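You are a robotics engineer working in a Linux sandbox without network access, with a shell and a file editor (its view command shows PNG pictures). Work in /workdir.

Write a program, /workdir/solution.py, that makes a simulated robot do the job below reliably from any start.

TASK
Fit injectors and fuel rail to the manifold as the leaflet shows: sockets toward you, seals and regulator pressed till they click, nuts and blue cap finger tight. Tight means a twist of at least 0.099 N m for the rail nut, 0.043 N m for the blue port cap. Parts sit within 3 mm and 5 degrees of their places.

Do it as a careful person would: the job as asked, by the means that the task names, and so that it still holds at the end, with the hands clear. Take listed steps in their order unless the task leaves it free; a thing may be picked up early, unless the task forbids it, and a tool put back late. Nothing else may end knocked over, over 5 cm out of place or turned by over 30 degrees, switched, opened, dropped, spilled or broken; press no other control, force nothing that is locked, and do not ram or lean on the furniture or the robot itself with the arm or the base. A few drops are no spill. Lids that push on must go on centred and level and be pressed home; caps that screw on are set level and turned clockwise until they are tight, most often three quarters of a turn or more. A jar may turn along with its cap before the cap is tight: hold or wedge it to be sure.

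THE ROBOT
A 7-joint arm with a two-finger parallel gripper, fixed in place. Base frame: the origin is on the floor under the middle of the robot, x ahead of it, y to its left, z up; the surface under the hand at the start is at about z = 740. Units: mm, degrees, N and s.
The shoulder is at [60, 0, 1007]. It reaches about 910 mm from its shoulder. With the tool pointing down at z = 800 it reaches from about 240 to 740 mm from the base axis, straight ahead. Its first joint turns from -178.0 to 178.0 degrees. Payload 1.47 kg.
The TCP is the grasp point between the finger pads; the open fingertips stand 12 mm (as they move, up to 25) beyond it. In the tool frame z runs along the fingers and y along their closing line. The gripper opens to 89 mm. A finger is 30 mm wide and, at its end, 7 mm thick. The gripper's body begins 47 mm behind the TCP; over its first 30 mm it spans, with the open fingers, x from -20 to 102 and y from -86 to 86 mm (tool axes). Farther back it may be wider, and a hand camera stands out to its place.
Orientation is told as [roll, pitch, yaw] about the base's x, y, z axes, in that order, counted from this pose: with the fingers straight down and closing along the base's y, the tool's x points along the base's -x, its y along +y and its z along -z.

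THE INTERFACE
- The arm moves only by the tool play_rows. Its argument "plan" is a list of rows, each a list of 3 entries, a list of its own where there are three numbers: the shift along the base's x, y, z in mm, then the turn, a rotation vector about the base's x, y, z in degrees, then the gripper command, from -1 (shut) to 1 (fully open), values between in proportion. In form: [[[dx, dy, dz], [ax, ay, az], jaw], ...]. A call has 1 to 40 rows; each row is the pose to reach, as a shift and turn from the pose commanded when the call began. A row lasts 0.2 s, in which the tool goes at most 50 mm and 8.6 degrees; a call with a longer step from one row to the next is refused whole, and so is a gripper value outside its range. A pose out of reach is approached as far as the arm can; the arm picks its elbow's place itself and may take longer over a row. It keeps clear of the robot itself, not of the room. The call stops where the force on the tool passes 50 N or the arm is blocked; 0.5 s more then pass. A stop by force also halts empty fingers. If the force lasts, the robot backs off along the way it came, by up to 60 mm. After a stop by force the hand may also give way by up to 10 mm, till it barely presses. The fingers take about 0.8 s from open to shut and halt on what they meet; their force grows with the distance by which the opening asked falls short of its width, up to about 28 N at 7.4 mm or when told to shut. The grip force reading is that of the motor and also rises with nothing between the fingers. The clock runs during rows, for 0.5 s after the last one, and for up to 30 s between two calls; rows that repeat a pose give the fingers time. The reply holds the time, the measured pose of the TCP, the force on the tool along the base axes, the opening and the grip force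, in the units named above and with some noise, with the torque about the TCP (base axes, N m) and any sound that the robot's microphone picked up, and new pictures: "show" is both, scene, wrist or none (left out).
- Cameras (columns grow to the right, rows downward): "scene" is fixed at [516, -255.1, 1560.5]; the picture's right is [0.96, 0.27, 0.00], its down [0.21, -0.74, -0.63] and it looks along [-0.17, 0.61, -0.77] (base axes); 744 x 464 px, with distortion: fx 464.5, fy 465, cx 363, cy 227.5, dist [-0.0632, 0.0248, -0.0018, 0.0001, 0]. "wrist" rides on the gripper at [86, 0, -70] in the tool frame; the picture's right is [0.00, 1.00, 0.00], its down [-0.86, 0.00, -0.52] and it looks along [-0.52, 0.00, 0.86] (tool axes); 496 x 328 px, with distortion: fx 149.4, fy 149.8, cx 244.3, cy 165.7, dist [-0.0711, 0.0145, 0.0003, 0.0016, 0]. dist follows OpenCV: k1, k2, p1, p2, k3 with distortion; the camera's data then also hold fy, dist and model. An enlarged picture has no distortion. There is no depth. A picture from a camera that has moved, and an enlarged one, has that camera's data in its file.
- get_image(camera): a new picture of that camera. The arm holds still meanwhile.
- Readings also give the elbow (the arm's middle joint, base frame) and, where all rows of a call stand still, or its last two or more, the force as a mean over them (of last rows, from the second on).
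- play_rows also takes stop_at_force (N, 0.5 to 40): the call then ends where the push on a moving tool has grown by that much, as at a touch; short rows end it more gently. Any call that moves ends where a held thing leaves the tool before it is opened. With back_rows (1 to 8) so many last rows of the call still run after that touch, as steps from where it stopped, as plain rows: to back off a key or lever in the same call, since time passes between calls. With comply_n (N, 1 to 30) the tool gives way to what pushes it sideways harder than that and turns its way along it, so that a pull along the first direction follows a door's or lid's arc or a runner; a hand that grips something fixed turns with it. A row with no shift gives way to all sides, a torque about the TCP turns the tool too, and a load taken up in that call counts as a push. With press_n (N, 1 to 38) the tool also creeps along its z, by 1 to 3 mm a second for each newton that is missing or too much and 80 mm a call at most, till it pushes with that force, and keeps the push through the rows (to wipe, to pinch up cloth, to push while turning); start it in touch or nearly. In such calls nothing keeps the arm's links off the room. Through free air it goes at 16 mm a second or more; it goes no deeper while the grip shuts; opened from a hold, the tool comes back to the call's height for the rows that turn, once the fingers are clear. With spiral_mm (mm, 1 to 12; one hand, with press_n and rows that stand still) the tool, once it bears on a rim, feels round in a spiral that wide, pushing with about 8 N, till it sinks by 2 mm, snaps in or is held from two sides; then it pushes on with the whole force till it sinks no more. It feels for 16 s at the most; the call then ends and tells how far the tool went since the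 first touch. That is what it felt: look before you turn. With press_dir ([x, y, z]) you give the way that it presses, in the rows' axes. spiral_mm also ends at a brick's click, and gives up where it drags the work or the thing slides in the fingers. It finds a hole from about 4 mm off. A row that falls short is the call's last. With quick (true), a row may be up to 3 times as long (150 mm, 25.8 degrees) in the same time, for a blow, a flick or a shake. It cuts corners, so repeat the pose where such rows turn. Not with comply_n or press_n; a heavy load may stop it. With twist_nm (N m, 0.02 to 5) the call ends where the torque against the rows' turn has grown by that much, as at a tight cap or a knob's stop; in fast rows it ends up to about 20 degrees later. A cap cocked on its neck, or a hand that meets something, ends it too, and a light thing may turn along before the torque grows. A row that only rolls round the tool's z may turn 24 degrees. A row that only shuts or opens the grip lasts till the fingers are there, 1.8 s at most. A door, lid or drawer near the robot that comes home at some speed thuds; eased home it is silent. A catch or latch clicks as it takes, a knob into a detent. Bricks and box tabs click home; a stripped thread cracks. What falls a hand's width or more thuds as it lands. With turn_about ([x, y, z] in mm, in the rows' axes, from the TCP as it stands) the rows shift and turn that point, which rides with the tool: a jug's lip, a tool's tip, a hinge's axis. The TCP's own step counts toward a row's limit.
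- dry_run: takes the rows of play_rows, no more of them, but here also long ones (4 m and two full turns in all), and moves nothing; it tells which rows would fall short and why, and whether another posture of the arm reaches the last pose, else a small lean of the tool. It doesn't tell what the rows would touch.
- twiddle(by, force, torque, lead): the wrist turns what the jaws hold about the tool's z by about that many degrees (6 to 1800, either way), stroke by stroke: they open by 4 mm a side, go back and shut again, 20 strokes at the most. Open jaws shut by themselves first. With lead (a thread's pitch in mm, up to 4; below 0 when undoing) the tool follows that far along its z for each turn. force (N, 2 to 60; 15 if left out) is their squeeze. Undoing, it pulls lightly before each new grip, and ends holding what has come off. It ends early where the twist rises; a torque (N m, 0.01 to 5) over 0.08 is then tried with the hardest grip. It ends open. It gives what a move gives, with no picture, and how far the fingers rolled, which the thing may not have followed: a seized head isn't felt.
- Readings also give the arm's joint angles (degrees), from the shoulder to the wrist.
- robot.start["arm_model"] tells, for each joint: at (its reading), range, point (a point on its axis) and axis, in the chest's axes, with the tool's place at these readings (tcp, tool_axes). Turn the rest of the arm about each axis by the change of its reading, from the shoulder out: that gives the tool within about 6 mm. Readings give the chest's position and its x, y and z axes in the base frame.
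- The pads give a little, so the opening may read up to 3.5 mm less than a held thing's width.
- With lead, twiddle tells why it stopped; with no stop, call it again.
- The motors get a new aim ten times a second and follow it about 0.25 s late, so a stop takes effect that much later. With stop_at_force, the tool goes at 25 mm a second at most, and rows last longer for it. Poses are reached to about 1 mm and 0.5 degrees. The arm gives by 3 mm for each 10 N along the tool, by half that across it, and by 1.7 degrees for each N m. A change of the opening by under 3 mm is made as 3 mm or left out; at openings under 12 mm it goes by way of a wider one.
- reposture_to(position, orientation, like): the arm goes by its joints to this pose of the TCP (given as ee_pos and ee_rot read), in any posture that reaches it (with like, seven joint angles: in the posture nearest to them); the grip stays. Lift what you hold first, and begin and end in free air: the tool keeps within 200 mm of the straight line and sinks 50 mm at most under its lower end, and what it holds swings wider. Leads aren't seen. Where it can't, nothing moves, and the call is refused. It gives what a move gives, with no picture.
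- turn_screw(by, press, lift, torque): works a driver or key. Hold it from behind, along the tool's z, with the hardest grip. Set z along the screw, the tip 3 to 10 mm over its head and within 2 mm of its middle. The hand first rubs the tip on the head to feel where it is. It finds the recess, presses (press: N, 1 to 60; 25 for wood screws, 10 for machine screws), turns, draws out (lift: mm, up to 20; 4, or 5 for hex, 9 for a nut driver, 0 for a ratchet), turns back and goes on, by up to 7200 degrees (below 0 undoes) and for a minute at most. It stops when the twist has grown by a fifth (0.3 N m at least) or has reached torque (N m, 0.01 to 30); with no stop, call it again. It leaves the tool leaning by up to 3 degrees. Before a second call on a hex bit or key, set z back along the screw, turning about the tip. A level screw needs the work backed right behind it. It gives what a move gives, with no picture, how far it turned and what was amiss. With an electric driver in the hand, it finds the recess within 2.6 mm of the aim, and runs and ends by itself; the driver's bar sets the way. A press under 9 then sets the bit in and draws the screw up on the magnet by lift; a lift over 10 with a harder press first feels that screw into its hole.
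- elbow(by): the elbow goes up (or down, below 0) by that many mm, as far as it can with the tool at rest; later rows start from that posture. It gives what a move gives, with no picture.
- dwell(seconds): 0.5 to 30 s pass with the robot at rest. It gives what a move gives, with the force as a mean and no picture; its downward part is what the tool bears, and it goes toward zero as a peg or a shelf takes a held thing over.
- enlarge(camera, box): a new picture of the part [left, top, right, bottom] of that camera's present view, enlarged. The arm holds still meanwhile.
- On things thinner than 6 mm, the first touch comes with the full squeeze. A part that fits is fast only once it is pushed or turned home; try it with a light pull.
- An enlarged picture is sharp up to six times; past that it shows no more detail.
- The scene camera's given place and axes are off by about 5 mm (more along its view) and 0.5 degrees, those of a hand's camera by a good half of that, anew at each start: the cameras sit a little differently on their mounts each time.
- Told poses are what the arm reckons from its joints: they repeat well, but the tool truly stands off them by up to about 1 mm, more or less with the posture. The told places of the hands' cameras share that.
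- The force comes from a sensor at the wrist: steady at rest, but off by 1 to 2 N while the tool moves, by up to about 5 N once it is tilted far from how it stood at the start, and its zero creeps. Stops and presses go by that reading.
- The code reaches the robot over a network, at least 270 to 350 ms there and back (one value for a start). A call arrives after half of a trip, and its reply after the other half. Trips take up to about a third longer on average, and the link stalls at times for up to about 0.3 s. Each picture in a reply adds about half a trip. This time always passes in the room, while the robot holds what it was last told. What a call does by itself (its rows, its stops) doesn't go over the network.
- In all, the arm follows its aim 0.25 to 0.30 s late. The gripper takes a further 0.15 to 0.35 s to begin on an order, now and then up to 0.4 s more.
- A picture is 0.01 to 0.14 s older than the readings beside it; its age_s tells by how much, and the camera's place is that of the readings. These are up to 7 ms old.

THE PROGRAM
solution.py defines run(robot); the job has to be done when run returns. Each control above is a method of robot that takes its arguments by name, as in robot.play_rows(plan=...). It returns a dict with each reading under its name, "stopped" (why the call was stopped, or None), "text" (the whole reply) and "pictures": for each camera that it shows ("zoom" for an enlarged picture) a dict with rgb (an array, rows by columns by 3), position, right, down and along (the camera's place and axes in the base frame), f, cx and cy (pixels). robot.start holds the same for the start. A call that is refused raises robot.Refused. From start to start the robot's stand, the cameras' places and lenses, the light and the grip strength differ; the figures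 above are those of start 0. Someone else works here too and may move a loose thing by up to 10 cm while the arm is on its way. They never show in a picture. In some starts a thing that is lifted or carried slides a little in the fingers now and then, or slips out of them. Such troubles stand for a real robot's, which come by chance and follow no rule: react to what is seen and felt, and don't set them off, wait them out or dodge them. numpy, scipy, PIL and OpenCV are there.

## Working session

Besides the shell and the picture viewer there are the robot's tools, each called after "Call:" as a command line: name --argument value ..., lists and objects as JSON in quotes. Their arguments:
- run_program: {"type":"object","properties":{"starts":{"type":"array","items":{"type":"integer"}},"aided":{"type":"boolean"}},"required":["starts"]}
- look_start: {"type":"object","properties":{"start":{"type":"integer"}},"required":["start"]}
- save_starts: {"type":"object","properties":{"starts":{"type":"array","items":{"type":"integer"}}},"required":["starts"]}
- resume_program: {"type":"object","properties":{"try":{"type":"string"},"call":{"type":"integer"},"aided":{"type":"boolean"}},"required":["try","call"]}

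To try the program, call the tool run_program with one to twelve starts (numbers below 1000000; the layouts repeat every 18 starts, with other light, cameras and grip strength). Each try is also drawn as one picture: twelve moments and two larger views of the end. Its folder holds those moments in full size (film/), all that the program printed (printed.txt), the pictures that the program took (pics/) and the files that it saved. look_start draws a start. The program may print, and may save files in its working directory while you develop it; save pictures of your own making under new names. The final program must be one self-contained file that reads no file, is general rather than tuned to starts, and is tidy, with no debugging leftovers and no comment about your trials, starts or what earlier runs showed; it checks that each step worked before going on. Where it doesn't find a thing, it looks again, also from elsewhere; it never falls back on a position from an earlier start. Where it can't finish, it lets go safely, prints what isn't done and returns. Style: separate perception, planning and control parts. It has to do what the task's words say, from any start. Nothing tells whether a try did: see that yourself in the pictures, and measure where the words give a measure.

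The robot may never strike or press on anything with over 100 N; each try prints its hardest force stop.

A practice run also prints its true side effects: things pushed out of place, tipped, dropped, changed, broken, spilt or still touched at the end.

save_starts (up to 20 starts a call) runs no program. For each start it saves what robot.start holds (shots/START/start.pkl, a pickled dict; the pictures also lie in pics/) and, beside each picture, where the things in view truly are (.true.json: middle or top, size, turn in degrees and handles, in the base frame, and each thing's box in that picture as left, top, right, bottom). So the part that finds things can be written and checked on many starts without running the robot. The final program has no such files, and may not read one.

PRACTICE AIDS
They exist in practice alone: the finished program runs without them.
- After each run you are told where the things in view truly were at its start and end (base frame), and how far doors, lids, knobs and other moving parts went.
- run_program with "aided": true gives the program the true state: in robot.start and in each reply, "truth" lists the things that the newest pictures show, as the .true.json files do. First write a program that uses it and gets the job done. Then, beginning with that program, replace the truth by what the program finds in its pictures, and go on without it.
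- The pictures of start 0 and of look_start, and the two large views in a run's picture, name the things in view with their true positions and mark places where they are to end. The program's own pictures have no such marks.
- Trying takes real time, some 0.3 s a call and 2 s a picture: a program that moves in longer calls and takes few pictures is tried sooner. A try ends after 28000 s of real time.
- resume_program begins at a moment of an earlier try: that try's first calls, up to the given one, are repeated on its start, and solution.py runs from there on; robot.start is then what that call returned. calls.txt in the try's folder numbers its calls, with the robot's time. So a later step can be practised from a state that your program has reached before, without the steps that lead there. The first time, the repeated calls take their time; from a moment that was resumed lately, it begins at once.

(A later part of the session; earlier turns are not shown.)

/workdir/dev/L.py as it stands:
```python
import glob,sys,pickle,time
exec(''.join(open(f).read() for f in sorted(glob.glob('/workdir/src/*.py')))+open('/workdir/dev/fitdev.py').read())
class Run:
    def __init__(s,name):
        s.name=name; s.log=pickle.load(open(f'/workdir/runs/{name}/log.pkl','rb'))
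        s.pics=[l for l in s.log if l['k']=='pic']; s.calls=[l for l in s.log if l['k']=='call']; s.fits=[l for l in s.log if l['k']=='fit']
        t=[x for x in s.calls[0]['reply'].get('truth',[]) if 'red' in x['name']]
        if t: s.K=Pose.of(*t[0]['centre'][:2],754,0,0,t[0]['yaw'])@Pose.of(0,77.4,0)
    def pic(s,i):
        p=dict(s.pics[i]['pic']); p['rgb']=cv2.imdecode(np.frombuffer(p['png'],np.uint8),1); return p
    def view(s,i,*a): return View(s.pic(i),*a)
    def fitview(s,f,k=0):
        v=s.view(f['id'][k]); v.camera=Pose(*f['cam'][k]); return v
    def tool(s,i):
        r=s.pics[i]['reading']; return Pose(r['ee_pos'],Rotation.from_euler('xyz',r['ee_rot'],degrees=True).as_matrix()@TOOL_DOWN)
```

Call:
run_program --starts '[18,19,20,21,22,23,24,25]' --aided true

```text
start 18: the program ran to its end; ended at 2099 s after 739 calls; force stops 0; side effects: none; picture: runs/029_start18/film.png
truly, at the start (base frame, mm): yellow injector middle [233.0, 475.0, 790.0], turned -61.0 degrees; yellow injector middle [277.0, 499.0, 790.0], turned -61.0 degrees; yellow injector middle [321.0, 524.0, 790.0], turned -61.0 degrees; yellow injector middle [365.0, 548.0, 790.0], turned -61.0 degrees; rail spacer middle [553.0, 116.0, 769.0], turned -61.0 degrees; rail spacer middle [597.0, 140.0, 769.0], turned -61.0 degrees; red fuel rail middle [342.0, 233.0, 777.0], turned -61.0 degrees; black injector seal middle [267.0, 429.0, 760.0], turned -61.0 degrees; black injector seal middle [311.0, 453.0, 760.0], turned -61.0 degrees; black injector seal middle [354.0, 477.0, 760.0], turned -61.0 degrees; black injector seal middle [398.0, 501.0, 760.0], turned -61.0 degrees; rail nut middle [467.0, 66.0, 759.0], turned -61.0 degrees; rail nut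 middle [511.0, 90.0, 759.0], turned -61.0 degrees; pressure regulator middle [603.0, 78.0, 780.0], turned -61.0 degrees; blue port cap middle [522.0, 38.0, 761.0], turned -61.0 degrees
truly, at the end (base frame, mm): yellow injector middle [344.0, 379.0, 842.0], turned -60.0 degrees; yellow injector middle [385.0, 305.0, 842.0], turned -61.0 degrees; yellow injector middle [425.0, 232.0, 842.0], turned -60.0 degrees; yellow injector middle [466.0, 158.0, 842.0], turned -61.0 degrees; rail spacer middle [393.0, 358.0, 875.0], turned 59.0 degrees; rail spacer middle [474.0, 211.0, 875.0], turned -28.0 degrees; red fuel rail middle [422.0, 277.0, 886.0], turned -61.0 degrees; black injector seal middle [350.0, 382.0, 818.0], turned 179.0 degrees; black injector seal middle [390.0, 308.0, 818.0], turned -106.0 degrees; black injector seal middle [431.0, 235.0, 818.0], turned 179.0 degrees; black injector seal middle [472.0, 161.0, 818.0], turned -121.0 degrees; rail nut middle [393.0, 358.0, 900.0], turned 8.0 degrees; rail nut middle [474.0, 211.0, 900.0], turned -24.0 degrees; pressure regulator middle [477.0, 153.0, 920.0], turned -46.0 degrees; blue port cap middle [345.0, 390.0, 907.0], turned 30.0 degrees; inlet manifold middle [437.0, 286.0, 830.0], turned -61.0 degrees
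All is fitted.

start 19: the program ran to its end; ended at 1825 s after 622 calls; force stops 0; side effects: none; picture: runs/029_start19/film.png
truly, at the start (base frame, mm): yellow injector middle [466.0, 136.0, 790.0], turned -106.0 degrees; yellow injector middle [514.0, 122.0, 790.0], turned -106.0 degrees; yellow injector middle [562.0, 108.0, 790.0], turned -106.0 degrees; yellow injector middle [610.0, 94.0, 790.0], turned -106.0 degrees; rail spacer middle [438.0, -344.0, 769.0], turned -106.0 degrees; rail spacer middle [486.0, -358.0, 769.0], turned -106.0 degrees; red fuel rail middle [371.0, -112.0, 777.0], turned -106.0 degrees; black injector seal middle [456.0, 79.0, 760.0], turned -106.0 degrees; black injector seal middle [504.0, 65.0, 760.0], turned -106.0 degrees; black injector seal middle [552.0, 51.0, 760.0], turned -106.0 degrees; black injector seal middle [601.0, 38.0, 760.0], turned -106.0 degrees; rail nut middle [342.0, -319.0, 759.0], turned -106.0 degrees; rail nut middle [390.0, -332.0, 759.0], turned -106.0 degrees; pressure regulator middle [447.0, -406.0, 780.0], turned -106.0 degrees; blue port cap middle [361.0, -377.0, 761.0], turned -106.0 degrees; inlet manifold middle [476.0, -142.0, 830.0], turned -106.0 degrees
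truly, at the end (base frame, mm): yellow injector middle [476.0, -11.0, 842.0], turned -106.0 degrees; yellow injector middle [453.0, -91.0, 842.0], turned -106.0 degrees; yellow injector middle [429.0, -172.0, 842.0], turned -110.0 degrees; yellow injector middle [406.0, -253.0, 842.0], turned -106.0 degrees; rail spacer middle [495.0, -60.0, 875.0], turned 15.0 degrees; rail spacer middle [449.0, -222.0, 875.0], turned -46.0 degrees; red fuel rail middle [459.0, -137.0, 886.0], turned -106.0 degrees; black injector seal middle [482.0, -13.0, 818.0], turned 149.0 degrees; black injector seal middle [459.0, -93.0, 818.0], turned -166.0 degrees; black injector seal middle [436.0, -174.0, 818.0], turned 134.0 degrees; black injector seal middle [412.0, -255.0, 818.0], turned -166.0 degrees; rail nut middle [495.0, -60.0, 900.0], turned -39.0 degrees; rail nut middle [449.0, -222.0, 900.0], turned -132.0 degrees; pressure regulator middle [410.0, -264.0, 920.0], turned -106.0 degrees; blue port cap middle [485.0, -3.0, 907.0], turned -61.0 degrees; inlet manifold middle [476.0, -142.0, 830.0], turned -106.0 degrees
All is fitted.

start 20: the program ran to its end; ended at 1887 s after 700 calls; force stops 0; side effects: none; picture: runs/029_start20/film.png
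truly, at the start (base frame, mm): yellow injector middle [333.0, 475.0, 790.0], turned -61.0 degrees; yellow injector middle [377.0, 499.0, 790.0], turned -61.0 degrees; yellow injector middle [421.0, 524.0, 790.0], turned -61.0 degrees; yellow injector middle [465.0, 548.0, 790.0], turned -61.0 degrees; rail spacer middle [653.0, 116.0, 769.0], turned -61.0 degrees; rail spacer middle [697.0, 140.0, 769.0], turned -61.0 degrees; red fuel rail middle [442.0, 233.0, 777.0], turned -61.0 degrees; black injector seal middle [367.0, 429.0, 760.0], turned -61.0 degrees; black injector seal middle [411.0, 453.0, 760.0], turned -61.0 degrees; black injector seal middle [454.0, 477.0, 760.0], turned -61.0 degrees; black injector seal middle [498.0, 501.0, 760.0], turned -61.0 degrees; rail nut middle [567.0, 66.0, 759.0], turned -61.0 degrees; rail nut middle [611.0, 90.0, 759.0], turned -61.0 degrees; pressure regulator middle [703.0, 78.0, 780.0], turned -61.0 degrees; blue port cap middle [622.0, 38.0, 761.0], turned -61.0 degrees; inlet manifold middle [537.0, 286.0, 830.0], turned -61.0 degrees
truly, at the end (base frame, mm): yellow injector middle [444.0, 379.0, 842.0], turned -62.0 degrees; yellow injector middle [485.0, 305.0, 842.0], turned -61.0 degrees; yellow injector middle [525.0, 232.0, 842.0], turned -61.0 degrees; yellow injector middle [566.0, 158.0, 842.0], turned -61.0 degrees; rail spacer middle [493.0, 358.0, 875.0], turned 59.0 degrees; rail spacer middle [574.0, 211.0, 875.0], turned -2.0 degrees; red fuel rail middle [521.0, 277.0, 886.0], turned -61.0 degrees; black injector seal middle [450.0, 382.0, 818.0], turned -166.0 degrees; black injector seal middle [491.0, 309.0, 818.0], turned -121.0 degrees; black injector seal middle [531.0, 235.0,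 818.0], turned 179.0 degrees; black injector seal middle [572.0, 161.0, 818.0], turned -121.0 degrees; rail nut middle [493.0, 358.0, 900.0], turned 7.0 degrees; rail nut middle [574.0, 211.0, 900.0], turned 31.0 degrees; pressure regulator middle [576.0, 152.0, 920.0], turned -46.0 degrees; blue port cap middle [445.0, 391.0, 907.0], turned -17.0 degrees; inlet manifold middle [537.0, 286.0, 830.0], turned -61.0 degrees
All is fitted.

start 21: the program ran to its end; ended at 1136 s after 513 calls; force stops 0; side effects: yellow injector is still touched; picture: runs/029_start21/film.png
truly, at the start (base frame, mm): yellow injector middle [333.0, 525.0, 790.0], turned -61.0 degrees; yellow injector middle [377.0, 549.0, 790.0], turned -61.0 degrees; yellow injector middle [421.0, 574.0, 790.0], turned -61.0 degrees; yellow injector middle [465.0, 598.0, 790.0], turned -61.0 degrees; rail spacer middle [654.0, 166.0, 769.0], turned -61.0 degrees; rail spacer middle [697.0, 190.0, 769.0], turned -61.0 degrees; red fuel rail middle [442.0, 283.0, 777.0], turned -61.0 degrees; black injector seal middle [367.0, 479.0, 760.0], turned -61.0 degrees; black injector seal middle [411.0, 503.0, 760.0], turned -61.0 degrees; black injector seal middle [454.0, 527.0, 760.0], turned -61.0 degrees; black injector seal middle [498.0, 551.0, 760.0], turned -61.0 degrees; rail nut middle [567.0, 116.0, 759.0], turned -61.0 degrees; rail nut middle [611.0, 140.0, 759.0], turned -61.0 degrees; pressure regulator middle [703.0, 128.0, 780.0], turned -61.0 degrees; blue port cap middle [622.0, 88.0, 761.0], turned -61.0 degrees; inlet manifold middle [537.0, 336.0, 830.0], turned -61.0 degrees
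truly, at the end (base frame, mm): yellow injector middle [156.0, -34.0, 63.0], turned 180.0 degrees; yellow injector middle [444.0, 429.0, 842.0], turned -61.0 degrees; yellow injector middle [485.0, 355.0, 842.0], turned -61.0 degrees; yellow injector middle [525.0, 281.0, 842.0], turned -61.0 degrees; rail spacer middle [654.0, 166.0, 769.0], turned -61.0 degrees; rail spacer middle [697.0, 190.0, 769.0], turned -61.0 degrees; red fuel rail middle [442.0, 283.0, 777.0], turned -61.0 degrees; black injector seal middle [450.0, 432.0, 818.0], turned -166.0 degrees; black injector seal middle [491.0, 358.0, 818.0], turned -128.0 degrees; black injector seal middle [531.0, 285.0, 818.0], turned 179.0 degrees; black injector seal middle [572.0, 211.0, 818.0], turned -107.0 degrees; rail nut middle [567.0, 116.0, 759.0], turned -61.0 degrees; rail nut middle [611.0, 140.0, 759.0], turned -61.0 degrees; pressure regulator middle [703.0, 128.0, 780.0], turned -61.0 degrees; blue port cap middle [622.0, 88.0, 761.0], turned -61.0 degrees; inlet manifold middle [537.0, 336.0, 830.0], turned -61.0 degrees
Stopped, because the arm does not get to its goal.
Not done: injector 4, spacer 1, spacer 2, rail, nut 1, nut 2, regulator, blue cap

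start 22: the program ran to its end; ended at 2750 s after 1078 calls; force stops 0; side effects: none; picture: runs/029_start22/film.png
truly, at the start (base frame, mm): yellow injector middle [283.0, 475.0, 790.0], turned -61.0 degrees; yellow injector middle [327.0, 499.0, 790.0], turned -61.0 degrees; yellow injector middle [371.0, 524.0, 790.0], turned -61.0 degrees; yellow injector middle [415.0, 548.0, 790.0], turned -61.0 degrees; rail spacer middle [603.0, 116.0, 769.0], turned -61.0 degrees; rail spacer middle [647.0, 140.0, 769.0], turned -61.0 degrees; red fuel rail middle [391.0, 233.0, 777.0], turned -61.0 degrees; black injector seal middle [317.0, 429.0, 760.0], turned -61.0 degrees; black injector seal middle [361.0, 453.0, 760.0], turned -61.0 degrees; black injector seal middle [404.0, 477.0, 760.0], turned -61.0 degrees; black injector seal middle [448.0, 501.0, 760.0], turned -61.0 degrees; rail nut middle [517.0, 66.0, 759.0], turned -61.0 degrees; rail nut middle [561.0, 90.0, 759.0], turned -61.0 degrees; pressure regulator middle [653.0, 78.0, 780.0], turned -61.0 degrees; blue port cap middle [572.0, 38.0, 761.0], turned -61.0 degrees; inlet manifold middle [487.0, 286.0, 830.0], turned -61.0 degrees
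truly, at the end (base frame, mm): yellow injector middle [394.0, 378.0, 842.0], turned -61.0 degrees; yellow injector middle [434.0, 305.0, 842.0], turned -61.0 degrees; yellow injector middle [475.0, 232.0, 842.0], turned -61.0 degrees; yellow injector middle [516.0, 158.0, 842.0], turned -61.0 degrees; rail spacer middle [442.0, 357.0, 875.0], turned 71.0 degrees; rail spacer middle [525.0, 211.0, 875.0], turned -9.0 degrees; red fuel rail middle [471.0, 277.0, 886.0], turned -61.0 degrees; black injector seal middle [399.0, 382.0, 818.0], turned -166.0 degrees; black injector seal middle [440.0, 308.0, 818.0], turned -121.0 degrees; black injector seal middle [481.0, 235.0, 818.0], turned 180.0 degrees; black injector seal middle [522.0, 161.0, 818.0], turned -121.0 degrees; rail nut middle [443.0, 358.0, 900.0], turned -159.0 degrees; rail nut middle [524.0, 211.0, 900.0], turned -23.0 degrees; pressure regulator middle [527.0, 153.0, 920.0], turned -46.0 degrees; blue port cap middle [394.0, 390.0, 910.0], turned 0.0 degrees; inlet manifold middle [487.0, 286.0, 830.0], turned -61.0 degrees
Stopped, because the place for blue cap is not seen.
Not done: blue cap

start 23: the program ran to its end; ended at 2407 s after 832 calls; force stops 0; side effects: none; picture: runs/029_start23/film.png
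truly, at the start (base frame, mm): yellow injector middle [233.0, 575.0, 790.0], turned -61.0 degrees; yellow injector middle [277.0, 599.0, 790.0], turned -61.0 degrees; yellow injector middle [321.0, 624.0, 790.0], turned -61.0 degrees; yellow injector middle [365.0, 648.0, 790.0], turned -61.0 degrees; rail spacer middle [553.0, 216.0, 769.0], turned -61.0 degrees; rail spacer middle [597.0, 240.0, 769.0], turned -61.0 degrees; red fuel rail middle [341.0, 333.0, 777.0], turned -61.0 degrees; black injector seal middle [267.0, 529.0, 760.0], turned -61.0 degrees; black injector seal middle [311.0, 553.0, 760.0], turned -61.0 degrees; black injector seal middle [354.0, 577.0, 760.0], turned -61.0 degrees; black injector seal middle [398.0, 601.0, 760.0], turned -61.0 degrees; rail nut middle [467.0, 166.0, 759.0], turned -61.0 degrees; rail nut middle [511.0, 190.0, 759.0], turned -61.0 degrees; pressure regulator middle [603.0, 178.0, 780.0], turned -61.0 degrees; blue port cap middle [522.0, 138.0, 761.0], turned -61.0 degrees; inlet manifold middle [437.0, 386.0, 830.0], turned -61.0 degrees
truly, at the end (base frame, mm): yellow injector middle [344.0, 478.0, 842.0], turned -61.0 degrees; yellow injector middle [384.0, 405.0, 842.0], turned -61.0 degrees; yellow injector middle [425.0, 332.0, 842.0], turned -62.0 degrees; yellow injector middle [466.0, 258.0, 842.0], turned -61.0 degrees; rail spacer middle [393.0, 458.0, 875.0], turned 74.0 degrees; rail spacer middle [474.0, 311.0, 875.0], turned 24.0 degrees; red fuel rail middle [421.0, 377.0, 886.0], turned -61.0 degrees; black injector seal middle [350.0, 482.0, 818.0], turned 179.0 degrees; black injector seal middle [390.0, 408.0, 818.0], turned -121.0 degrees; black injector seal middle [431.0, 335.0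, 818.0], turned 179.0 degrees; black injector seal middle [472.0, 261.0, 818.0], turned -121.0 degrees; rail nut middle [393.0, 458.0, 900.0], turned 21.0 degrees; rail nut middle [474.0, 311.0, 900.0], turned -130.0 degrees; pressure regulator middle [476.0, 252.0, 920.0], turned -16.0 degrees; blue port cap middle [345.0, 491.0, 907.0], turned -178.0 degrees; inlet manifold middle [437.0, 386.0, 830.0], turned -61.0 degrees
All is fitted.

start 24: the program ran to its end; ended at 1665 s after 590 calls; force stops 0; side effects: none; picture: runs/029_start24/film.png
truly, at the start (base frame, mm): yellow injector middle [334.0, 575.0, 790.0], turned -61.0 degrees; yellow injector middle [377.0, 599.0, 790.0], turned -61.0 degrees; yellow injector middle [421.0, 624.0, 790.0], turned -61.0 degrees; yellow injector middle [465.0, 648.0, 790.0], turned -61.0 degrees; rail spacer middle [654.0, 216.0, 769.0], turned -61.0 degrees; rail spacer middle [697.0, 240.0, 769.0], turned -61.0 degrees; red fuel rail middle [442.0, 333.0, 777.0], turned -61.0 degrees; black injector seal middle [367.0, 529.0, 760.0], turned -61.0 degrees; black injector seal middle [411.0, 553.0, 760.0], turned -61.0 degrees; black injector seal middle [454.0, 577.0, 760.0], turned -61.0 degrees; black injector seal middle [498.0, 601.0, 760.0], turned -61.0 degrees; rail nut middle [567.0, 166.0, 759.0], turned -61.0 degrees; rail nut middle [611.0, 190.0, 759.0], turned -61.0 degrees; pressure regulator middle [703.0, 178.0, 780.0], turned -61.0 degrees; blue port cap middle [622.0, 138.0, 761.0], turned -61.0 degrees; inlet manifold middle [537.0, 386.0, 830.0], turned -61.0 degrees
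truly, at the end (base frame, mm): yellow injector middle [482.0, 489.0, 830.0], turned -94.0 degrees; yellow injector middle [485.0, 405.0, 842.0], turned -61.0 degrees; yellow injector middle [525.0, 332.0, 842.0], turned -61.0 degrees; yellow injector middle [566.0, 258.0, 842.0], turned -61.0 degrees; rail spacer middle [493.0, 458.0, 875.0], turned 59.0 degrees; rail spacer middle [598.0, 275.0, 810.0], turned -65.0 degrees; red fuel rail middle [442.0, 333.0, 777.0], turned -61.0 degrees; black injector seal middle [456.0, 491.0, 827.0], turned -57.0 degrees; black injector seal middle [491.0, 409.0, 818.0], turned -121.0 degrees; black injector seal middle [531.0, 335.0, 818.0], turned 179.0 degrees; black injector seal middle [572.0, 261.0, 818.0], turned -121.0 degrees; rail nut middle [567.0, 166.0, 759.0], turned -61.0 degrees; rail nut middle [611.0, 190.0, 759.0], turned -61.0 degrees; pressure regulator middle [703.0, 178.0, 780.0], turned -61.0 degrees; blue port cap middle [622.0, 138.0, 761.0], turned -61.0 degrees; inlet manifold middle [538.0, 386.0, 830.0], turned -61.0 degrees
Stopped, because the place for injector 1 is not seen.
Not done: injector 1, injector 2, injector 3, injector 4, spacer 2, rail, nut 1, nut 2, regulator, blue cap

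start 25: the program ran to its end; ended at 2173 s after 760 calls; force stops 0; side effects: none; picture: runs/029_start25/film.png
truly, at the start (base frame, mm): yellow injector middle [233.0, 475.0, 790.0], turned -61.0 degrees; yellow injector middle [277.0, 499.0, 790.0], turned -61.0 degrees; yellow injector middle [321.0, 524.0, 790.0], turned -61.0 degrees; yellow injector middle [365.0, 548.0, 790.0], turned -61.0 degrees; rail spacer middle [553.0, 116.0, 769.0], turned -61.0 degrees; rail spacer middle [597.0, 140.0, 769.0], turned -61.0 degrees; red fuel rail middle [342.0, 233.0, 777.0], turned -61.0 degrees; black injector seal middle [267.0, 429.0, 760.0], turned -61.0 degrees; black injector seal middle [311.0, 453.0, 760.0], turned -61.0 degrees; black injector seal middle [354.0, 477.0, 760.0], turned -61.0 degrees; black injector seal middle [398.0, 501.0, 760.0], turned -61.0 degrees; rail nut middle [467.0, 66.0, 759.0], turned -61.0 degrees; rail nut middle [511.0, 90.0, 759.0], turned -61.0 degrees; pressure regulator middle [603.0, 78.0, 780.0], turned -61.0 degrees; blue port cap middle [522.0, 38.0, 761.0], turned -61.0 degrees; inlet manifold middle [437.0, 286.0, 830.0], turned -61.0 degrees
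truly, at the end (base frame, mm): yellow injector middle [344.0, 379.0, 842.0], turned -61.0 degrees; yellow injector middle [385.0, 305.0, 842.0], turned -61.0 degrees; yellow injector middle [425.0, 231.0, 842.0], turned -61.0 degrees; yellow injector middle [466.0, 158.0, 842.0], turned -62.0 degrees; rail spacer middle [394.0, 358.0, 875.0], turned 59.0 degrees; rail spacer middle [474.0, 210.0, 875.0], turned 0.0 degrees; red fuel rail middle [421.0, 277.0, 886.0], turned -61.0 degrees; black injector seal middle [350.0, 382.0, 818.0], turned -166.0 degrees; black injector seal middle [391.0, 308.0, 818.0], turned -121.0 degrees; black injector seal middle [431.0, 235.0, 818.0], turned 179.0 degrees; black injector seal middle [472.0, 161.0, 818.0], turned -121.0 degrees; rail nut middle [393.0, 358.0, 900.0], turned 3.0 degrees; rail nut middle [474.0, 211.0, 900.0], turned -28.0 degrees; pressure regulator middle [476.0, 152.0, 920.0], turned -46.0 degrees; blue port cap middle [345.0, 391.0, 907.0], turned -5.0 degrees; inlet manifold middle [437.0, 286.0, 830.0], turned -61.0 degrees
All is fitted.
```

```bash
cd /workdir; for s in 18 19 20 21 22 23 24 25; do echo "== $s"; grep -hE "SCENARIO|PROBE|FAKE|twiddle -|real " runs/029_start$s/trace.txt | cut -c1-230; done
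```

```text
== 18
[0 0s] SCENARIO [('hover', 'seal 2'), ('turn', 'injector 3'), ('blind', 'injector 3'), ('drop', 'spacer 2'), ('hover', 'blue cap')]
[555 1492s] PROBE nut 1 t0=-0.04 0.5:0.08 1.0:0.14 1.7:0.20
[590 1713s] PROBE nut 2 t0=-0.04 0.3:0.15 0.8:0.17 1.3:0.16 1.9:0.20
[735 2092s] PROBE blue cap t0=0.02 0.3:0.06 0.7:0.07 1.6:0.06 2.0:0.06 2.5:0.07 3.2:0.06 3.8:0.07 4.5:0.07 4.9:0.06 5.8:0.06 6.1:0.07 6.9:0.06 7.4:0.06 8.1:0.06
[739 2099s] real 3562 s
== 19
[0 0s] SCENARIO [('hover', 'rail'), ('undo', 'nut 2')]
[429 1109s] PROBE nut 1 t0=-0.06 0.4:0.15 0.9:0.16 1.7:0.19
[452 1181s]  FAKE TIGHT
[453 1218s]  twiddle -1800 (-510.0, False) 12.7 28.0 935.5
[529 1564s] PROBE nut 2 t0=-0.03 0.4:0.08 0.8:0.12 1.4:0.15 1.9:0.20
[618 1818s] PROBE blue cap t0=0.0 0.4:0.07 1.0:0.08 1.5:0.07 2.1:0.06 2.7:0.08 3.3:0.07 4.2:0.06 4.5:0.08 5.1:0.07 5.7:0.07 6.3:0.07 6.9:0.08 7.5:0.07 8.0:0.10
[622 1825s] real 3248 s
== 20
[0 0s] SCENARIO [('turn', 'injector 1'), ('undo', 'nut 2')]
[515 1240s] PROBE nut 1 t0=-0.04 0.4:0.10 0.9:0.15 1.7:0.18 2.1:0.19
[542 1319s]  FAKE TIGHT
[544 1343s]  twiddle -1800 (-380.0, False) 12.7 27.6 937.9
[605 1633s] PROBE nut 2 t0=0.02 0.5:0.02 1.0:0.09 1.8:0.11 2.2:0.11 3.0:0.11 3.3:0.13 4.2:0.14 4.5:0.18 5.3:0.18 5.7:0.15 6.5:0.12 6.9:0.15 7.7:0.17 8.0:0.17
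[696 1880s] PROBE blue cap t0=0.03 0.4:0.05 0.8:0.06 1.4:0.06 2.0:0.05 2.6:0.06 3.2:0.06 3.9:0.05 4.5:0.06 5.1:0.07 5.7:0.06 6.1:0.06 6.7:0.08 7.3:0.06 8.2:0.07
[700 1887s] real 3481 s
== 21
[0 0s] SCENARIO [('turn', 'injector 1'), ('hover', 'regulator')]
[500 1136s] real 1864 s
== 22
[0 0s] SCENARIO [('turn', 'injector 3'), ('blind', 'injector 3'), ('drop', 'spacer 2'), ('undo', 'nut 1'), ('hover', 'blue cap')]
[568 1350s]  FAKE TIGHT
[570 1375s]  twiddle -1800 (-370.0, False) 12.8 28.2 935.1
[620 1649s] PROBE nut 1 t0=-0.06 0.4:0.12 1.0:0.13 1.5:0.14 2.4:0.21
[653 1866s] PROBE nut 2 t0=-0.08 0.4:0.13 0.9:0.21
[1078 2750s] real 3989 s
== 23
[0 0s] SCENARIO [('turn', 'injector 1'), ('blind', 'injector 1'), ('drop', 'spacer 2'), ('undo', 'nut 2'), ('undo', 'blue cap')]
[599 1581s] PROBE nut 1 t0=-0.06 0.4:0.12 1.1:0.13 1.5:0.15 2.3:0.17 2.7:0.13 3.5:0.17 3.9:0.21
[623 1658s]  FAKE TIGHT
[625 1696s]  twiddle -1800 (-530.0, False) 12.8 28.2 936.0
[676 1969s] PROBE nut 2 t0=-0.03 0.4:0.02 0.8:0.12 1.6:0.14 2.0:0.12 2.8:0.16 3.1:0.19
[750 2136s]  FAKE TIGHT
[752 2161s]  twiddle -1800 (-370.0, False) 15.1 27.9 937.2
[828 2400s] PROBE blue cap t0=-0.01 0.5:0.07 1.3:0.07 1.7:0.08 2.4:0.07 2.9:0.06 3.6:0.08 4.0:0.08 4.9:0.00 5.3:0.08 6.1:0.07 6.5:0.06 7.2:0.08 7.6:0.07 8.4:0.04
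[832 2407s] real 4164 s
== 24
[0 0s] SCENARIO [('turn', 'injector 1'), ('blind', 'injector 1'), ('drop', 'spacer 2'), ('undo', 'nut 2'), ('undo', 'blue cap')]
[590 1665s] real 3020 s
== 25
[0 0s] SCENARIO [('turn', 'injector 4'), ('blind', 'injector 4'), ('drop', 'spacer 2'), ('undo', 'nut 2'), ('undo', 'blue cap')]
[543 1377s] PROBE nut 1 t0=-0.03 0.4:0.04 0.8:0.10 1.6:0.12 1.9:0.14 2.8:0.15 3.1:0.12 4.0:0.14 4.3:0.11 5.1:0.17 5.5:0.17 6.3:0.16 6.7:0.27
[566 1452s]  FAKE TIGHT
[567 1488s]  twiddle -1800 (-520.0, False) 12.8 27.3 935.9
[625 1775s] PROBE nut 2 t0=0.01 0.4:0.05 0.7:0.09 1.6:0.14 1.9:0.14 2.7:0.13 3.0:0.06 3.9:0.13 4.3:0.15 5.1:0.18 5.4:0.16 6.2:0.18 6.6:0.21
[698 1938s]  FAKE TIGHT
[700 1976s]  twiddle -1800 (-510.0, False) 15.2 27.9 936.1
[756 2166s] PROBE blue cap t0=-0.01 0.4:0.07 0.7:0.06 1.3:0.06 2.2:0.08 2.6:0.08 3.4:0.06 3.8:0.07 4.3:0.07 4.9:0.06 5.6:0.07 6.2:0.07 6.7:0.07 7.3:0.08 7.9:0.23
[760 2173s] real 3877 s
```

```bash
cd /workdir; python dev/story.py 029_start21 230 2>&1 | cut -c1-200 | head -60
```

```text
232 survey TRUE 
236 examine (inj[-125 -0 53]h0l0) -> inj[-125 0 53]h11l0
241 grasp (inj[-125 0 53]h11l0,G(p0,w14/26)) -> None inj[-0 0 81]h60l179 w13 f27
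245 lower ([-320 -190 -12]h-0l0,16) -> -0
248 put_down () -> None TRUE inj(-320,-197,20)t0y0
248 recover () -> None
257 examine (inj[-320 -189 -13]h0l0) -> inj[-320 -190 -14]h-0l0
261 grasp (inj[-320 -190 -14]h-0l0,G(p0,w21/33)) -> None inj[0 -0 60]h90l179 w20 f27
262 !! play_rows [] stopped in row 10: the held thing left the tool; the commanded pose is now the measured one
262 lower ([-125 0 54]h0l0,16,9) ! a move was stopped: stopped in row 10: the held thing left the tool; the commanded pose is now the m
262 still_holds () -> False inj[0 -0 60]h90l179 w0 f23
276 survey inj[-195 -159 -3]l90 TRUE inj(-188,-156,-4)t90y40
276 recover () -> None
285 examine (inj[-264 -0 0]h1l0) -> inj[-263 -0 1]h0l0
289 grasp (inj[-263 -0 1]h0l0,G(p0,w21/33)) -> None inj[-0 -0 60]h90l179 w20 f27
300 lower ([-125 0 54]h0l0,16,9) -> -0
306 examine (inj[-125 0 54]h0l0) -> inj[-125 0 54]h0l0
314 examine (inj[-264 50 0]h0l0) -> inj[-263 49 1]h0l0
318 grasp (inj[-263 49 1]h0l0,G(p0,w21/33)) -> None inj[-0 -0 60]h90l179 w13 f28
327 lower ([-41 0 53]h0l0,16,9) -> 20
332 lower ([-41 0 53]h0l0,16,9) ! the arm does not get to its goal
335 empty_hand () ! the arm does not get to its goal
335 recover () ! the arm does not get to its goal
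338 empty_hand () ! the arm does not get to its goal
338 recover () ! the arm does not get to its goal
347 lower ([-263 49 1]h0l0,16) -> 5
350 put_down () -> None TRUE inj(-188,-156,-4)t90y40 inj(-263,40,36)t4y0
363 survey inj[-194 -160 -3]l90 TRUE inj(-188,-156,-4)t90y40
363 recover () -> None
367 examine (inj[-125 0 54]h0l0) -> inj[-125 0 53]h0l0
375 examine (inj[-264 48 0]h1l0) -> inj[-263 48 2]h0l0
379 grasp (inj[-263 48 2]h0l0,G(p0,w21/33)) -> None inj[0 0 60]h90l179 w20 f28
386 lower ([-41 0 54]h0l0,16,9) -> -0
392 examine (inj[-41 0 54]h0l0) -> inj[-42 0 54]h0l0
400 examine (inj[-264 100 0]h0l0) -> inj[-263 99 1]h-0l0
404 grasp (inj[-263 99 1]h-0l0,G(p8,w21/33)) -> None inj[-5 -0 60]h90l172 w20 f27
411 lower ([42 0 54]h0l0,16,9) -> -0
417 examine (inj[42 0 54]h0l0) -> inj[42 0 53]h0l0
425 examine (inj[-216 -134 -3]h40l90) -> inj[-216 -134 -2]h28l91
430 grasp (inj[-216 -134 -2]h28l91,G(p50,w20/32)) -> None inj[5 -0 37]h10l138 w21 f27
433 lower ([-318 -189 -12]h-8l2,16) ! the arm does not get to its goal
433 put_down () ! the arm does not get to its goal TRUE inj(-187,-159,15)t94y12 inj(-186,-158,258)t94y12 inj(-23,-103,267)t52y77 inj(-21,-102,268)t52y77 inj(-18,-100,267)t52y77
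433 rescue (inj[-216 -134 -2]h28l91) ! the arm does not get to its goal
438 lower ([-303 -160 -3]h-0l85,16) ! the arm does not get to its goal
438 put_down () ! the arm does not get to its goal TRUE inj(-21,-102,268)t52y77 inj(-19,-101,267)t52y77 inj(-17,-101,267)t52y77 inj(-17,-101,268)t52y76
438 empty_hand () ! the arm does not get to its goal
438 recover () ! the arm does not get to its goal
443 lower ([-320 -156 -3]h29l85,16) ! the arm does not get to its goal
443 put_down () ! the arm does not get to its goal TRUE inj(-19,-101,267)t52y77 inj(-14,-99,267)t52y76 inj(-17,-101,268)t52y76
443 empty_hand () ! the arm does not get to its goal
443 recover () ! the arm does not get to its goal
448 lower ([-223 -150 -3]h-2l85,16) ! the arm does not get to its goal
448 put_down () ! the arm does not get to its goal TRUE inj(-17,-101,268)t52y76 inj(-13,-99,266)t51y76 inj(-11,-98,267)t51y76
448 empty_hand () ! the arm does not get to its goal
448 recover () ! the arm does not get to its goal
453 lower ([-343 -80 -3]h-1l85,16) ! the arm does not get to its goal
453 put_down () ! the arm does not get to its goal TRUE inj(-13,-99,266)t51y76 inj(-9,-98,267)t52y75
453 empty_hand () ! the arm does not get to its goal
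453 recover () ! the arm does not get to its goal
458 lower ([-290 -173 -3]h-31l85,16) ! the arm does not get to its goal
```

```bash
cd /workdir; python dev/story.py 029_start24 290 2>&1 | cut -c1-200 | head -50; echo; python dev/story.py 029_start22 560 2>&1 | cut -c1-200 | head -70
```

```text
292 lower ([126 0 53]h0l0,16,9) -> -0
298 examine (inj[126 0 53]h0l0) -> inj[125 0 54]h-0l0
313 examine (spa[205 50 0]h0l0) -> spa[205 50 -0]h-0l0
317 grasp (spa[205 50 -0]h-0l0,G(p0,w18/30)) -> None spa[-0 0 39]h0l179 w18 f27
329 lower ([-83 26 106]h120l0,47,9) -> -0
335 examine (spa[-83 26 106]h0l0) -> spa[-84 26 105]h-0l0
343 examine (spa[205 100 0]h0l0) -> spa[205 99 0]h-0l0
347 grasp (spa[205 99 0]h-0l0,G(p0,w18/30)) -> None spa[-0 -0 38]h0l179 w17 f27
349 DROPPED spacer [133 57 181]h35l179
349 still_holds () -> False spa[-0 -0 38]h0l179 w0 f22
356 survey rai[ -1 -91 23] TRUE spa(204,100,37)t0y19 spa(126,30,57)t91y-4
356 recover () -> None
360 examine (inj[-125 0 53]h0l0) -> inj[-125 0 54]h-13l0
364 examine (inj[-125 0 53]h0l0) -> inj[-126 -0 54]h-11l0
368 examine (inj[-125 0 53]h0l0) -> inj[-125 0 54]h-13l0
368 inspect (injector 1) ! injector 1 does not sit in its place
375 survey TRUE spa(126,30,57)t91y-4
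379 examine (inj[-125 0 53]h0l0) -> inj[-125 0 54]h-12l0
384 !! play_rows [] stopped in row 5: the held thing left the tool; the commanded pose is now the measured one
385 grasp (inj[-125 0 54]h-12l0,G(p0,w14/26)) ! the injector does not come up with the hand
385 rescue (inj[-125 0 54]h-12l0) ! the injector does not come up with the hand
385 recover () ! the injector does not come up with the hand
406 survey TRUE spa(126,30,57)t91y-4
406 recover () -> None
413 !! play_rows ['heard: pop']
414 measure_slot (injector 1) ! the arm does not get to its goal
416 !! play_rows [] stopped in row 3: the held thing left the tool; the commanded pose is now the measured one
424 survey rai[ -1 -91 23] inj[-111 33 51]l90 TRUE inj(-118,7,92)t30y23 spa(126,30,57)t91y-4 sea(-126,3,69)t30y-64 inj(-117,31,77)t99y-33 sea(-132,9,74)t97y4
424 recover () -> None
436 measure_slot (injector 1) ! the place for injector 1 is not seen
443 survey inj[-111 33 51]l90 TRUE inj(-117,31,77)t99y-33 spa(126,30,57)t91y-4 sea(-132,9,74)t97y4
443 recover () -> None
455 measure_slot (injector 1) ! the place for injector 1 is not seen
462 survey inj[-111 33 51]l90 TRUE inj(-117,31,77)t99y-33 spa(126,30,57)t91y-4 sea(-132,9,74)t97y4
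462 recover () -> None
474 measure_slot (injector 1) ! the place for injector 1 is not seen
481 survey inj[-111 33 51]l90 TRUE inj(-117,31,77)t99y-33 spa(126,30,57)t91y-4 sea(-132,9,74)t97y4
481 recover () -> None
493 measure_slot (injector 1) ! the place for injector 1 is not seen
500 survey inj[-111 33 51]l90 TRUE inj(-117,31,77)t99y-33 spa(126,30,57)t91y-4 sea(-132,9,74)t97y4
500 recover () -> None
512 measure_slot (injector 1) ! the place for injector 1 is not seen
519 survey inj[-111 33 51]l90 TRUE inj(-117,31,77)t99y-33 spa(126,30,57)t91y-4 sea(-132,9,74)t97y4
519 recover () -> None
531 measure_slot (injector 1) ! the place for injector 1 is not seen
538 survey inj[-135 37 81] TRUE inj(-117,31,77)t99y-33 spa(126,30,57)t91y-4 sea(-132,9,74)t97y4
538 recover () -> None
550 measure_slot (injector 1) ! the place for injector 1 is not seen
557 survey rai[ -1 -91 23] inj[-111 33 51]l90 TRUE inj(-117,31,77)t99y-33 spa(126,30,57)t91y-4 sea(-132,9,74)t97y4
557 recover () -> None

566 lower ([-83 25 148]h75l0,4,9) -> 0
568 FAKE TIGHT
568 twiddle 720 (360, True) 21 0 928
569 !! twiddle [] it has come off its thread and is still held
570 twiddle -1800 (-370, False) 12 28 935
571 screw_home (nut 1) ! nut 1 does not go on its thread as it should
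578 lower ([207 -49 -0]h0l0,16) -> -0
581 put_down () -> None TRUE 
587 survey TRUE 
587 recover () -> None
595 examine (nut[206 -48 0]h-10l0) -> nut[207 -49 -0]h0l0
599 grasp (nut[207 -49 -0]h0l0,G(p0,w13/25)) -> None nut[0 0 28]h30l180 w12 f27
606 lower ([-83 25 147]h90l0,4,9) -> 0
608 twiddle 720 (720, False) 21 0 926
610 twiddle 720 (720, False) 21 0 923
612 twiddle 720 (720, False) 21 0 922
614 !! twiddle [] the twist at the wrist rose to the torque asked for
614 twiddle 720 (1, True) 21 0 921
614 screw_home (nut 1) -> None
620 PROBE nut 1 t0=-0 0:0 1:0 1:0 2:0
630 examine (nut[207 0 0]h-4l0) -> nut[207 0 -0]h-0l0
634 grasp (nut[207 0 -0]h-0l0,G(p0,w13/25)) -> None nut[0 -0 28]h29l179 w12 f27
641 lower ([84 25 148]h45l0,4,9) -> 0
643 twiddle 720 (720, False) 21 0 928
645 twiddle 720 (720, False) 21 0 925
647 twiddle 720 (720, False) 21 0 923
649 !! twiddle [] the twist at the wrist rose to the torque asked for
649 twiddle 720 (1, True) 21 0 922
649 screw_home (nut 2) -> None
653 PROBE nut 2 t0=-0 0:0 0:0
670 examine (reg[262 75 0]h0l0) -> reg[262 74 1]h0l0
674 grasp (reg[262 74 1]h0l0,G(p0,w35/47)) -> None reg[-0 -0 46]h60l179 w36 f28
682 lower ([136 0 142]h15l0,8,9) -> 0
688 examine (reg[136 0 142]h0l0) -> reg[136 0 142]h0l0
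713 examine (blu[258 -14 0]h0l0) -> blu[258 -15 -0]h0l0
717 grasp (blu[258 -15 -0]h0l0,G(p0,w16/28)) -> None blu[-0 0 29]h60l179 w15 f27
721 DROPPED at hover blue cap
721 still_holds () -> False blu[-0 0 29]h60l179 w0 f20
721 lower ([-135 -0 148]h60l0,7,9) ! the blue cap has slipped out of the fingers
721 still_holds () -> False blu[-0 0 29]h60l179 w0 f20
728 survey TRUE 
732 examine (blu[-136 0 148]h0l0) -> None
736 examine (blu[-136 0 148]h0l0) -> None
740 examine (blu[-136 0 148]h0l0) -> blu[-135 -0 147]h0l0
746 grasp (blu[-135 -0 147]h0l0,G(p0,w16/28)) ! the blue cap does not come up with the hand
746 rescue (blu[-135 -0 147]h0l0) ! the blue cap does not come up with the hand
746 recover () ! the blue cap does not come up with the hand
767 survey blu[-382 131 -6]l90 TRUE 
767 recover () -> None
779 measure_slot (blue cap) ! the place for blue cap is not seen
800 survey blu[-382 131 -6]l90 TRUE 
800 recover () -> None
812 measure_slot (blue cap) ! the place for blue cap is not seen
833 survey blu[-382 131 -6]l90 TRUE 
833 recover () -> None
845 measure_slot (blue cap) ! the place for blue cap is not seen
866 survey blu[-382 131 -6]l90 TRUE 
866 recover () -> None
878 measure_slot (blue cap) ! the place for blue cap is not seen
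899 survey blu[-382 131 -6]l90 TRUE 
899 recover () -> None
911 measure_slot (blue cap) ! the place for blue cap is not seen
932 survey blu[318 238 -6]l90 TRUE 
932 recover () -> None
944 measure_slot (blue cap) ! the place for blue cap is not seen
965 survey blu[-382 131 -6]l90 TRUE 
965 recover () -> None
977 measure_slot (blue cap) ! the place for blue cap is not seen
998 survey blu[318 238 -6]l90 TRUE 
998 recover () -> None
```

```bash
cd /workdir; cat dev/calls.py; python dev/calls.py 029_start21 314 347 | cut -c1-230
```

```text
exec(open('/workdir/dev/L.py').read())
R=Run(sys.argv[1]); a,b=int(sys.argv[2]),int(sys.argv[3])
for c in R.calls[a:b+1]:
    r=c['reply']
    if 'ee_pos' not in r: print(c['call'],c['name'],[i for i,p in enumerate(R.pics) if p['call']==c['call']]); continue
    K=Pose(*r['K']); kw=dict(c['kw']); pl=kw.pop('plan',None)
    print(c['call'],c['stack'][-1:],f"t{r['time']}",K.inverse()@r['ee_pos'],'F',np.array(r.get('mean force',r['ft_force']))@K.axes,'w',r['grip_width'],r['grip_force'],(len(pl),np.array(pl[-1][0])@K.axes) if pl else '',kw or '',(r['stopped'] or '')[:int(sys.argv[4]) if len(sys.argv)>4 else 45],[l for l in r['text'].split('\n') if l.startswith('heard')] or '')
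314 enlarge [91]
315 ['grasp'] t732.5 [-263.05   49.33  108.88] F [-0.18  0.76  0.08] w 32.8 0.1 (6, array([  0.87,   1.39, -13.72]))   
316 ['grasp'] t735.6 [-262.87   49.23   62.48] F [0.15 0.49 0.4 ] w 32.8 0.0 (11, array([ -0.  ,  -0.03, -45.86])) {'stop_at_force': 5.0}  
317 ['grasp'] t737.3 [-262.65   49.22   62.38] F [0.23 0.44 0.46] w 20.3 28.6 (1, array([0., 0., 0.]))   
318 ['grasp'] t739.3 [-262.87   49.46   83.68] F [0.07 0.53 0.7 ] w 13.6 28.0 (5, array([ 0.,  0., 20.])) {'stop_at_force': 15.0}  
319 ['lower'] t744.3 [-40.93  -0.31 145.88] F [ 0.26 -0.14 -1.  ] w 13.6 27.9 (20, array([221.85, -49.44,  63.37]))   
320 enlarge [92]
321 ['lower'] t746.9 [-41.33   0.83 138.18] F [ 0.35 -0.19  5.8 ] w 13.6 27.7 (3, array([ -0.03,  -0.08, -11.73]))   
322 ['lower'] t748.1 [-41.42   0.87 137.98] F [0.38 0.48 9.2 ] w 13.6 27.6 (2, array([ 0.17, -1.16, -3.83]))   
323 ['lower'] t749.8 [-41.37   2.21 134.58] F [0.23 1.24 0.4 ] w 13.6 27.9 (26, array([  0.  ,   0.  , -48.63])) {'stop_at_force': 5.0} stopped in row 4: the force on the tool chang 
324 ['lower'] t751.3 [-41.41   2.35 134.58] F [0.49 0.33 4.63] w 13.6 27.7 (3, array([ 0. ,  0. , -3.5])) {'stop_at_force': 14.0}  
325 ['lower'] t752.7 [-41.55   3.34 134.78] F [0.56 0.57 8.97] w 13.6 28.1 (3, array([ 0.09, -0.32, -3.46])) {'stop_at_force': 14.0}  
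326 ['lower'] t754.2 [-41.53   3.79 134.58] F [ 0.75  0.73 10.27] w 13.6 28.0 (3, array([ 0.11, -0.23, -1.  ])) {'stop_at_force': 14.0}  
327 ['lower'] t755.5 [-41.6    3.25 134.68] F [0.   2.28 0.5 ] w 13.6 27.8 (2, array([-0.37,  2.13,  7.96]))   
328 ['lower'] t757.6 [-41.35   0.38 150.08] F [ 0.62 -0.11  5.1 ] w 13.6 28.0 (6, array([ 0.36, -4.12, 11.77]))   
329 ['lower'] t758.8 [-41.34   0.6  150.08] F [0.6  0.47 9.4 ] w 13.6 28.2 (2, array([ 0.18, -0.71, -3.73]))   
330 enlarge [93]
331 ['lower'] t761.7 [-41.15   4.26 145.18] F [ 1.02  3.09 22.2 ] w 13.6 27.8 (4, array([  0.14,  -0.76, -15.78]))   
332 ['lower'] t763.1 [-41.53   4.82 144.88] F [ 2.43  5.86 34.2 ] w 13.6 27.5 (3, array([ -0.05,  -4.42, -10.88]))   
333 enlarge [94]
334 ['empty_hand'] t765.5 [-41.37   2.21 144.68] F [ 0.78  4.94 24.3 ] w 13.6 27.5 (2, array([0.  , 0.  , 8.16]))   
335 ['empty_hand'] t766.8 [-41.6    0.97 144.78] F [ 0.23  3.53 14.6 ] w 13.6 28.1 (2, array([-0.16,  2.6 ,  8.36]))   
336 enlarge [95]
337 ['empty_hand'] t769.1 [-41.46  -1.27 145.18] F [-0.38  3.86  4.1 ] w 13.6 27.8 (2, array([0.  , 0.  , 8.47]))   
338 ['empty_hand'] t770.4 [-41.67  -2.07 148.88] F [ 0.21  0.8  -0.4 ] w 13.6 27.2 (2, array([-0.13,  2.24,  8.07]))   
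339 enlarge [96]
340 ['empty_hand'] t773.0 [-41.44  -1.86 154.98] F [-0.2   0.68 -0.6 ] w 13.6 27.8 (2, array([0.  , 0.  , 5.78]))   
341 ['lower'] t774.9 [-41.88  -1.61 280.78] F [ 0.43  0.79 -0.6 ] w 13.6 28.2 (5, array([  0.  ,   0.  , 125.31]))   
342 ['lower'] t776.4 [  0.37 -69.99 279.98] F [ 0.52  0.74 -0.5 ] w 13.6 28.4  {'position': [449.2107345987212, 288.82010584546845, 1033.8207942577387], 'orientation': [0.0, 0.0, -151.14911315924448], 'like': [36.577858770070854, 
343 ['lower'] t777.6 [  0.24 -71.06 279.78] F [ 0.65  0.56 -0.2 ] w 13.6 27.5 (2, array([-0.16, -1.02,  0.07]))   
344 ['lower'] t781.5 [-264.29   48.53  103.08] F [-0.11  0.63 -0.6 ] w 13.6 27.7 (15, array([-263.74,  119.51, -176.54]))   
345 enlarge [97]
346 ['lower'] t784.1 [-263.22   49.43   91.88] F [-0.02  0.58  0.  ] w 13.6 28.2 (3, array([  0.51,   0.64, -11.62]))   
347 ['lower'] t787.1 [-263.04   49.55   77.68] F [0.23 1.24 0.7 ] w 13.6 28.3 (24, array([  0.  ,   0.  , -45.04])) {'stop_at_force': 5.0} stopped in row 11: the force on the tool chan 
```

```bash
cd /workdir; python dev/calls.py 029_start21 426 444 | cut -c1-230; grep -nE "^\[(31[4-9]|32[0-9]|33[0-9]) " runs/029_start21/trace.txt | cut -c1-220
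```

```text
426 ['grasp'] t1007.0 [-191.77 -159.71  104.38] F [-0.22  1.03  0.28] w 32.8 0.2 (1, array([0., 0., 0.]))   
427 ['grasp'] t1013.2 [-195.03 -158.37  108.28] F [-0.29  1.43  0.28] w 32.8 0.0 (25, array([-2.82,  0.78,  3.01]))   
428 ['grasp'] t1018.0 [-195.17 -158.63   18.08] F [-0.32  2.12  2.3 ] w 32.8 0.1 (20, array([  0.08,  -0.13, -90.75])) {'stop_at_force': 5.0}  
429 ['grasp'] t1019.5 [-195.11 -159.35   17.38] F [-0.99  1.63  2.65] w 22.1 27.6 (1, array([0., 0., 0.]))   
430 ['grasp'] t1021.4 [-194.91 -158.78   37.78] F [-0.65  1.73 -0.8 ] w 21.1 27.5 (5, array([ 0.,  0., 20.])) {'stop_at_force': 15.0}  
431 ['lower'] t1024.0 [-194.17 -159.3   280.08] F [-0.31  1.09 -0.1 ] w 21.1 28.2 (8, array([  0.  ,   0.  , 243.45]))   
432 ['lower'] t1027.2 [-30.34 -84.7  280.48] F [ 0.24  1.47 -0.5 ] w 21.1 27.2 (12, array([195.38,  88.5 ,   0.14]))   
433 ['lower'] t1028.2 [-28.17 -84.29 281.98] F [-0.23  1.04 -0.3 ] w 21.1 28.1 (3, array([31.13, 14.21,  0.17]))   
434 enlarge [125]
435 ['empty_hand'] t1030.8 [-28.17 -84.29 281.88] F [-0.23  1.19 -0.36] w 21.1 28.2 (2, array([0., 0., 0.]))   
436 ['lower'] t1032.1 [-28.08 -84.34 280.68] F [-0.13  1.21 -0.5 ] w 21.1 28.3 (2, array([ 0. ,  0. , -1.5]))   
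437 ['lower'] t1033.8 [-27.21 -83.79 279.98] F [-0.05  0.94 -0.3 ] w 21.1 27.9 (5, array([29.09, 13.71,  0.  ]))   
438 ['lower'] t1034.9 [-25.28 -82.57 280.88] F [-0.19  0.9  -0.6 ] w 21.1 27.9 (3, array([28.15, 13.2 ,  0.53]))   
439 enlarge [126]
440 ['empty_hand'] t1037.4 [-25.33 -82.66 280.88] F [-0.19  0.96 -0.64] w 21.1 27.9 (2, array([0., 0., 0.]))   
441 ['lower'] t1038.8 [-25.16 -82.75 280.98] F [ 0.18  1.16 -0.6 ] w 21.1 28.0 (2, array([ 0.  ,  0.  , -0.28]))   
442 ['lower'] t1040.6 [-24.25 -82.57 280.48] F [-0.12  1.44 -0.7 ] w 21.1 27.5 (5, array([26.15, 12.05,  0.  ]))   
443 ['lower'] t1041.7 [-23.   -82.57 281.78] F [ 0.01  1.25 -0.3 ] w 21.1 28.1 (3, array([25.14, 11.98,  0.21]))   
444 enlarge [127]
107:[314 728s]   examine (injP[-264.66   50.26    0.  ]h0.9l0.0,ndarray) -> injP[-263.71   49.85    1.98]h0.0l0.0 
108:[314 728s]  track_down (injP[-263.71   49.85    1.98]h0.0l0.0,G(p0,w21/33)) -> None 
109:[318 739s]  grasp (injP[-263.71   49.85    1.98]h0.0l0.0,G(p0,w21/33)) -> None injP[-0.02 -0.12 60.25]h90.0l179.8 w13.6 f28.0 J[ 50  52  14  61 -12  68  34]
110:[318 739s] pick_up (injector 2) -> None 
111:[320 744s]   still_holds () -> True injP[-0.02 -0.12 60.25]h90.0l179.8 w13.6 f27.9 J[ 29  21  12 101  -6  58  15]
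112:[327 756s]  lower (P[-41.77   0.39  53.75]h0.0l0.0,16.00,9.00) -> 20.34 
113:[330 759s]   still_holds () -> True injP[-0.02 -0.12 60.25]h90.0l179.8 w13.6 f28.2 J[ 29  21  13 101  -5  58  15]
114:[332 763s]  lower (P[-41.77   0.39  53.75]h0.0l0.0,16.00,9.00) RAISED Mishap the arm does not get to its goal
115:[332 763s] set_in (injector 2) RAISED Mishap the arm does not get to its goal
116:[333 763s]   still_holds () -> True injP[-5.97 -0.24 66.59]h90.0l172.9 w13.6 f27.5 J[ 29  22  12 101  -6  57  15]
117:[335 767s]  empty_hand () RAISED Mishap the arm does not get to its goal
118:[335 767s] recover () RAISED Mishap the arm does not get to its goal
119:[336 767s]   still_holds () -> True injP[-2.44 -0.19 67.7 ]h90.0l177.1 w13.6 f28.1 J[ 29  21  13 101  -5  58  14]
120:[338 770s]  empty_hand () RAISED Mishap the arm does not get to its goal
121:[338 770s] recover () RAISED Mishap the arm does not get to its goal
122:[339 770s]   still_holds () -> True injP[-0.72 -0.23 69.42]h90.0l179.1 w13.6 f27.2 J[ 29  21  13 101  -5  59  14]
```

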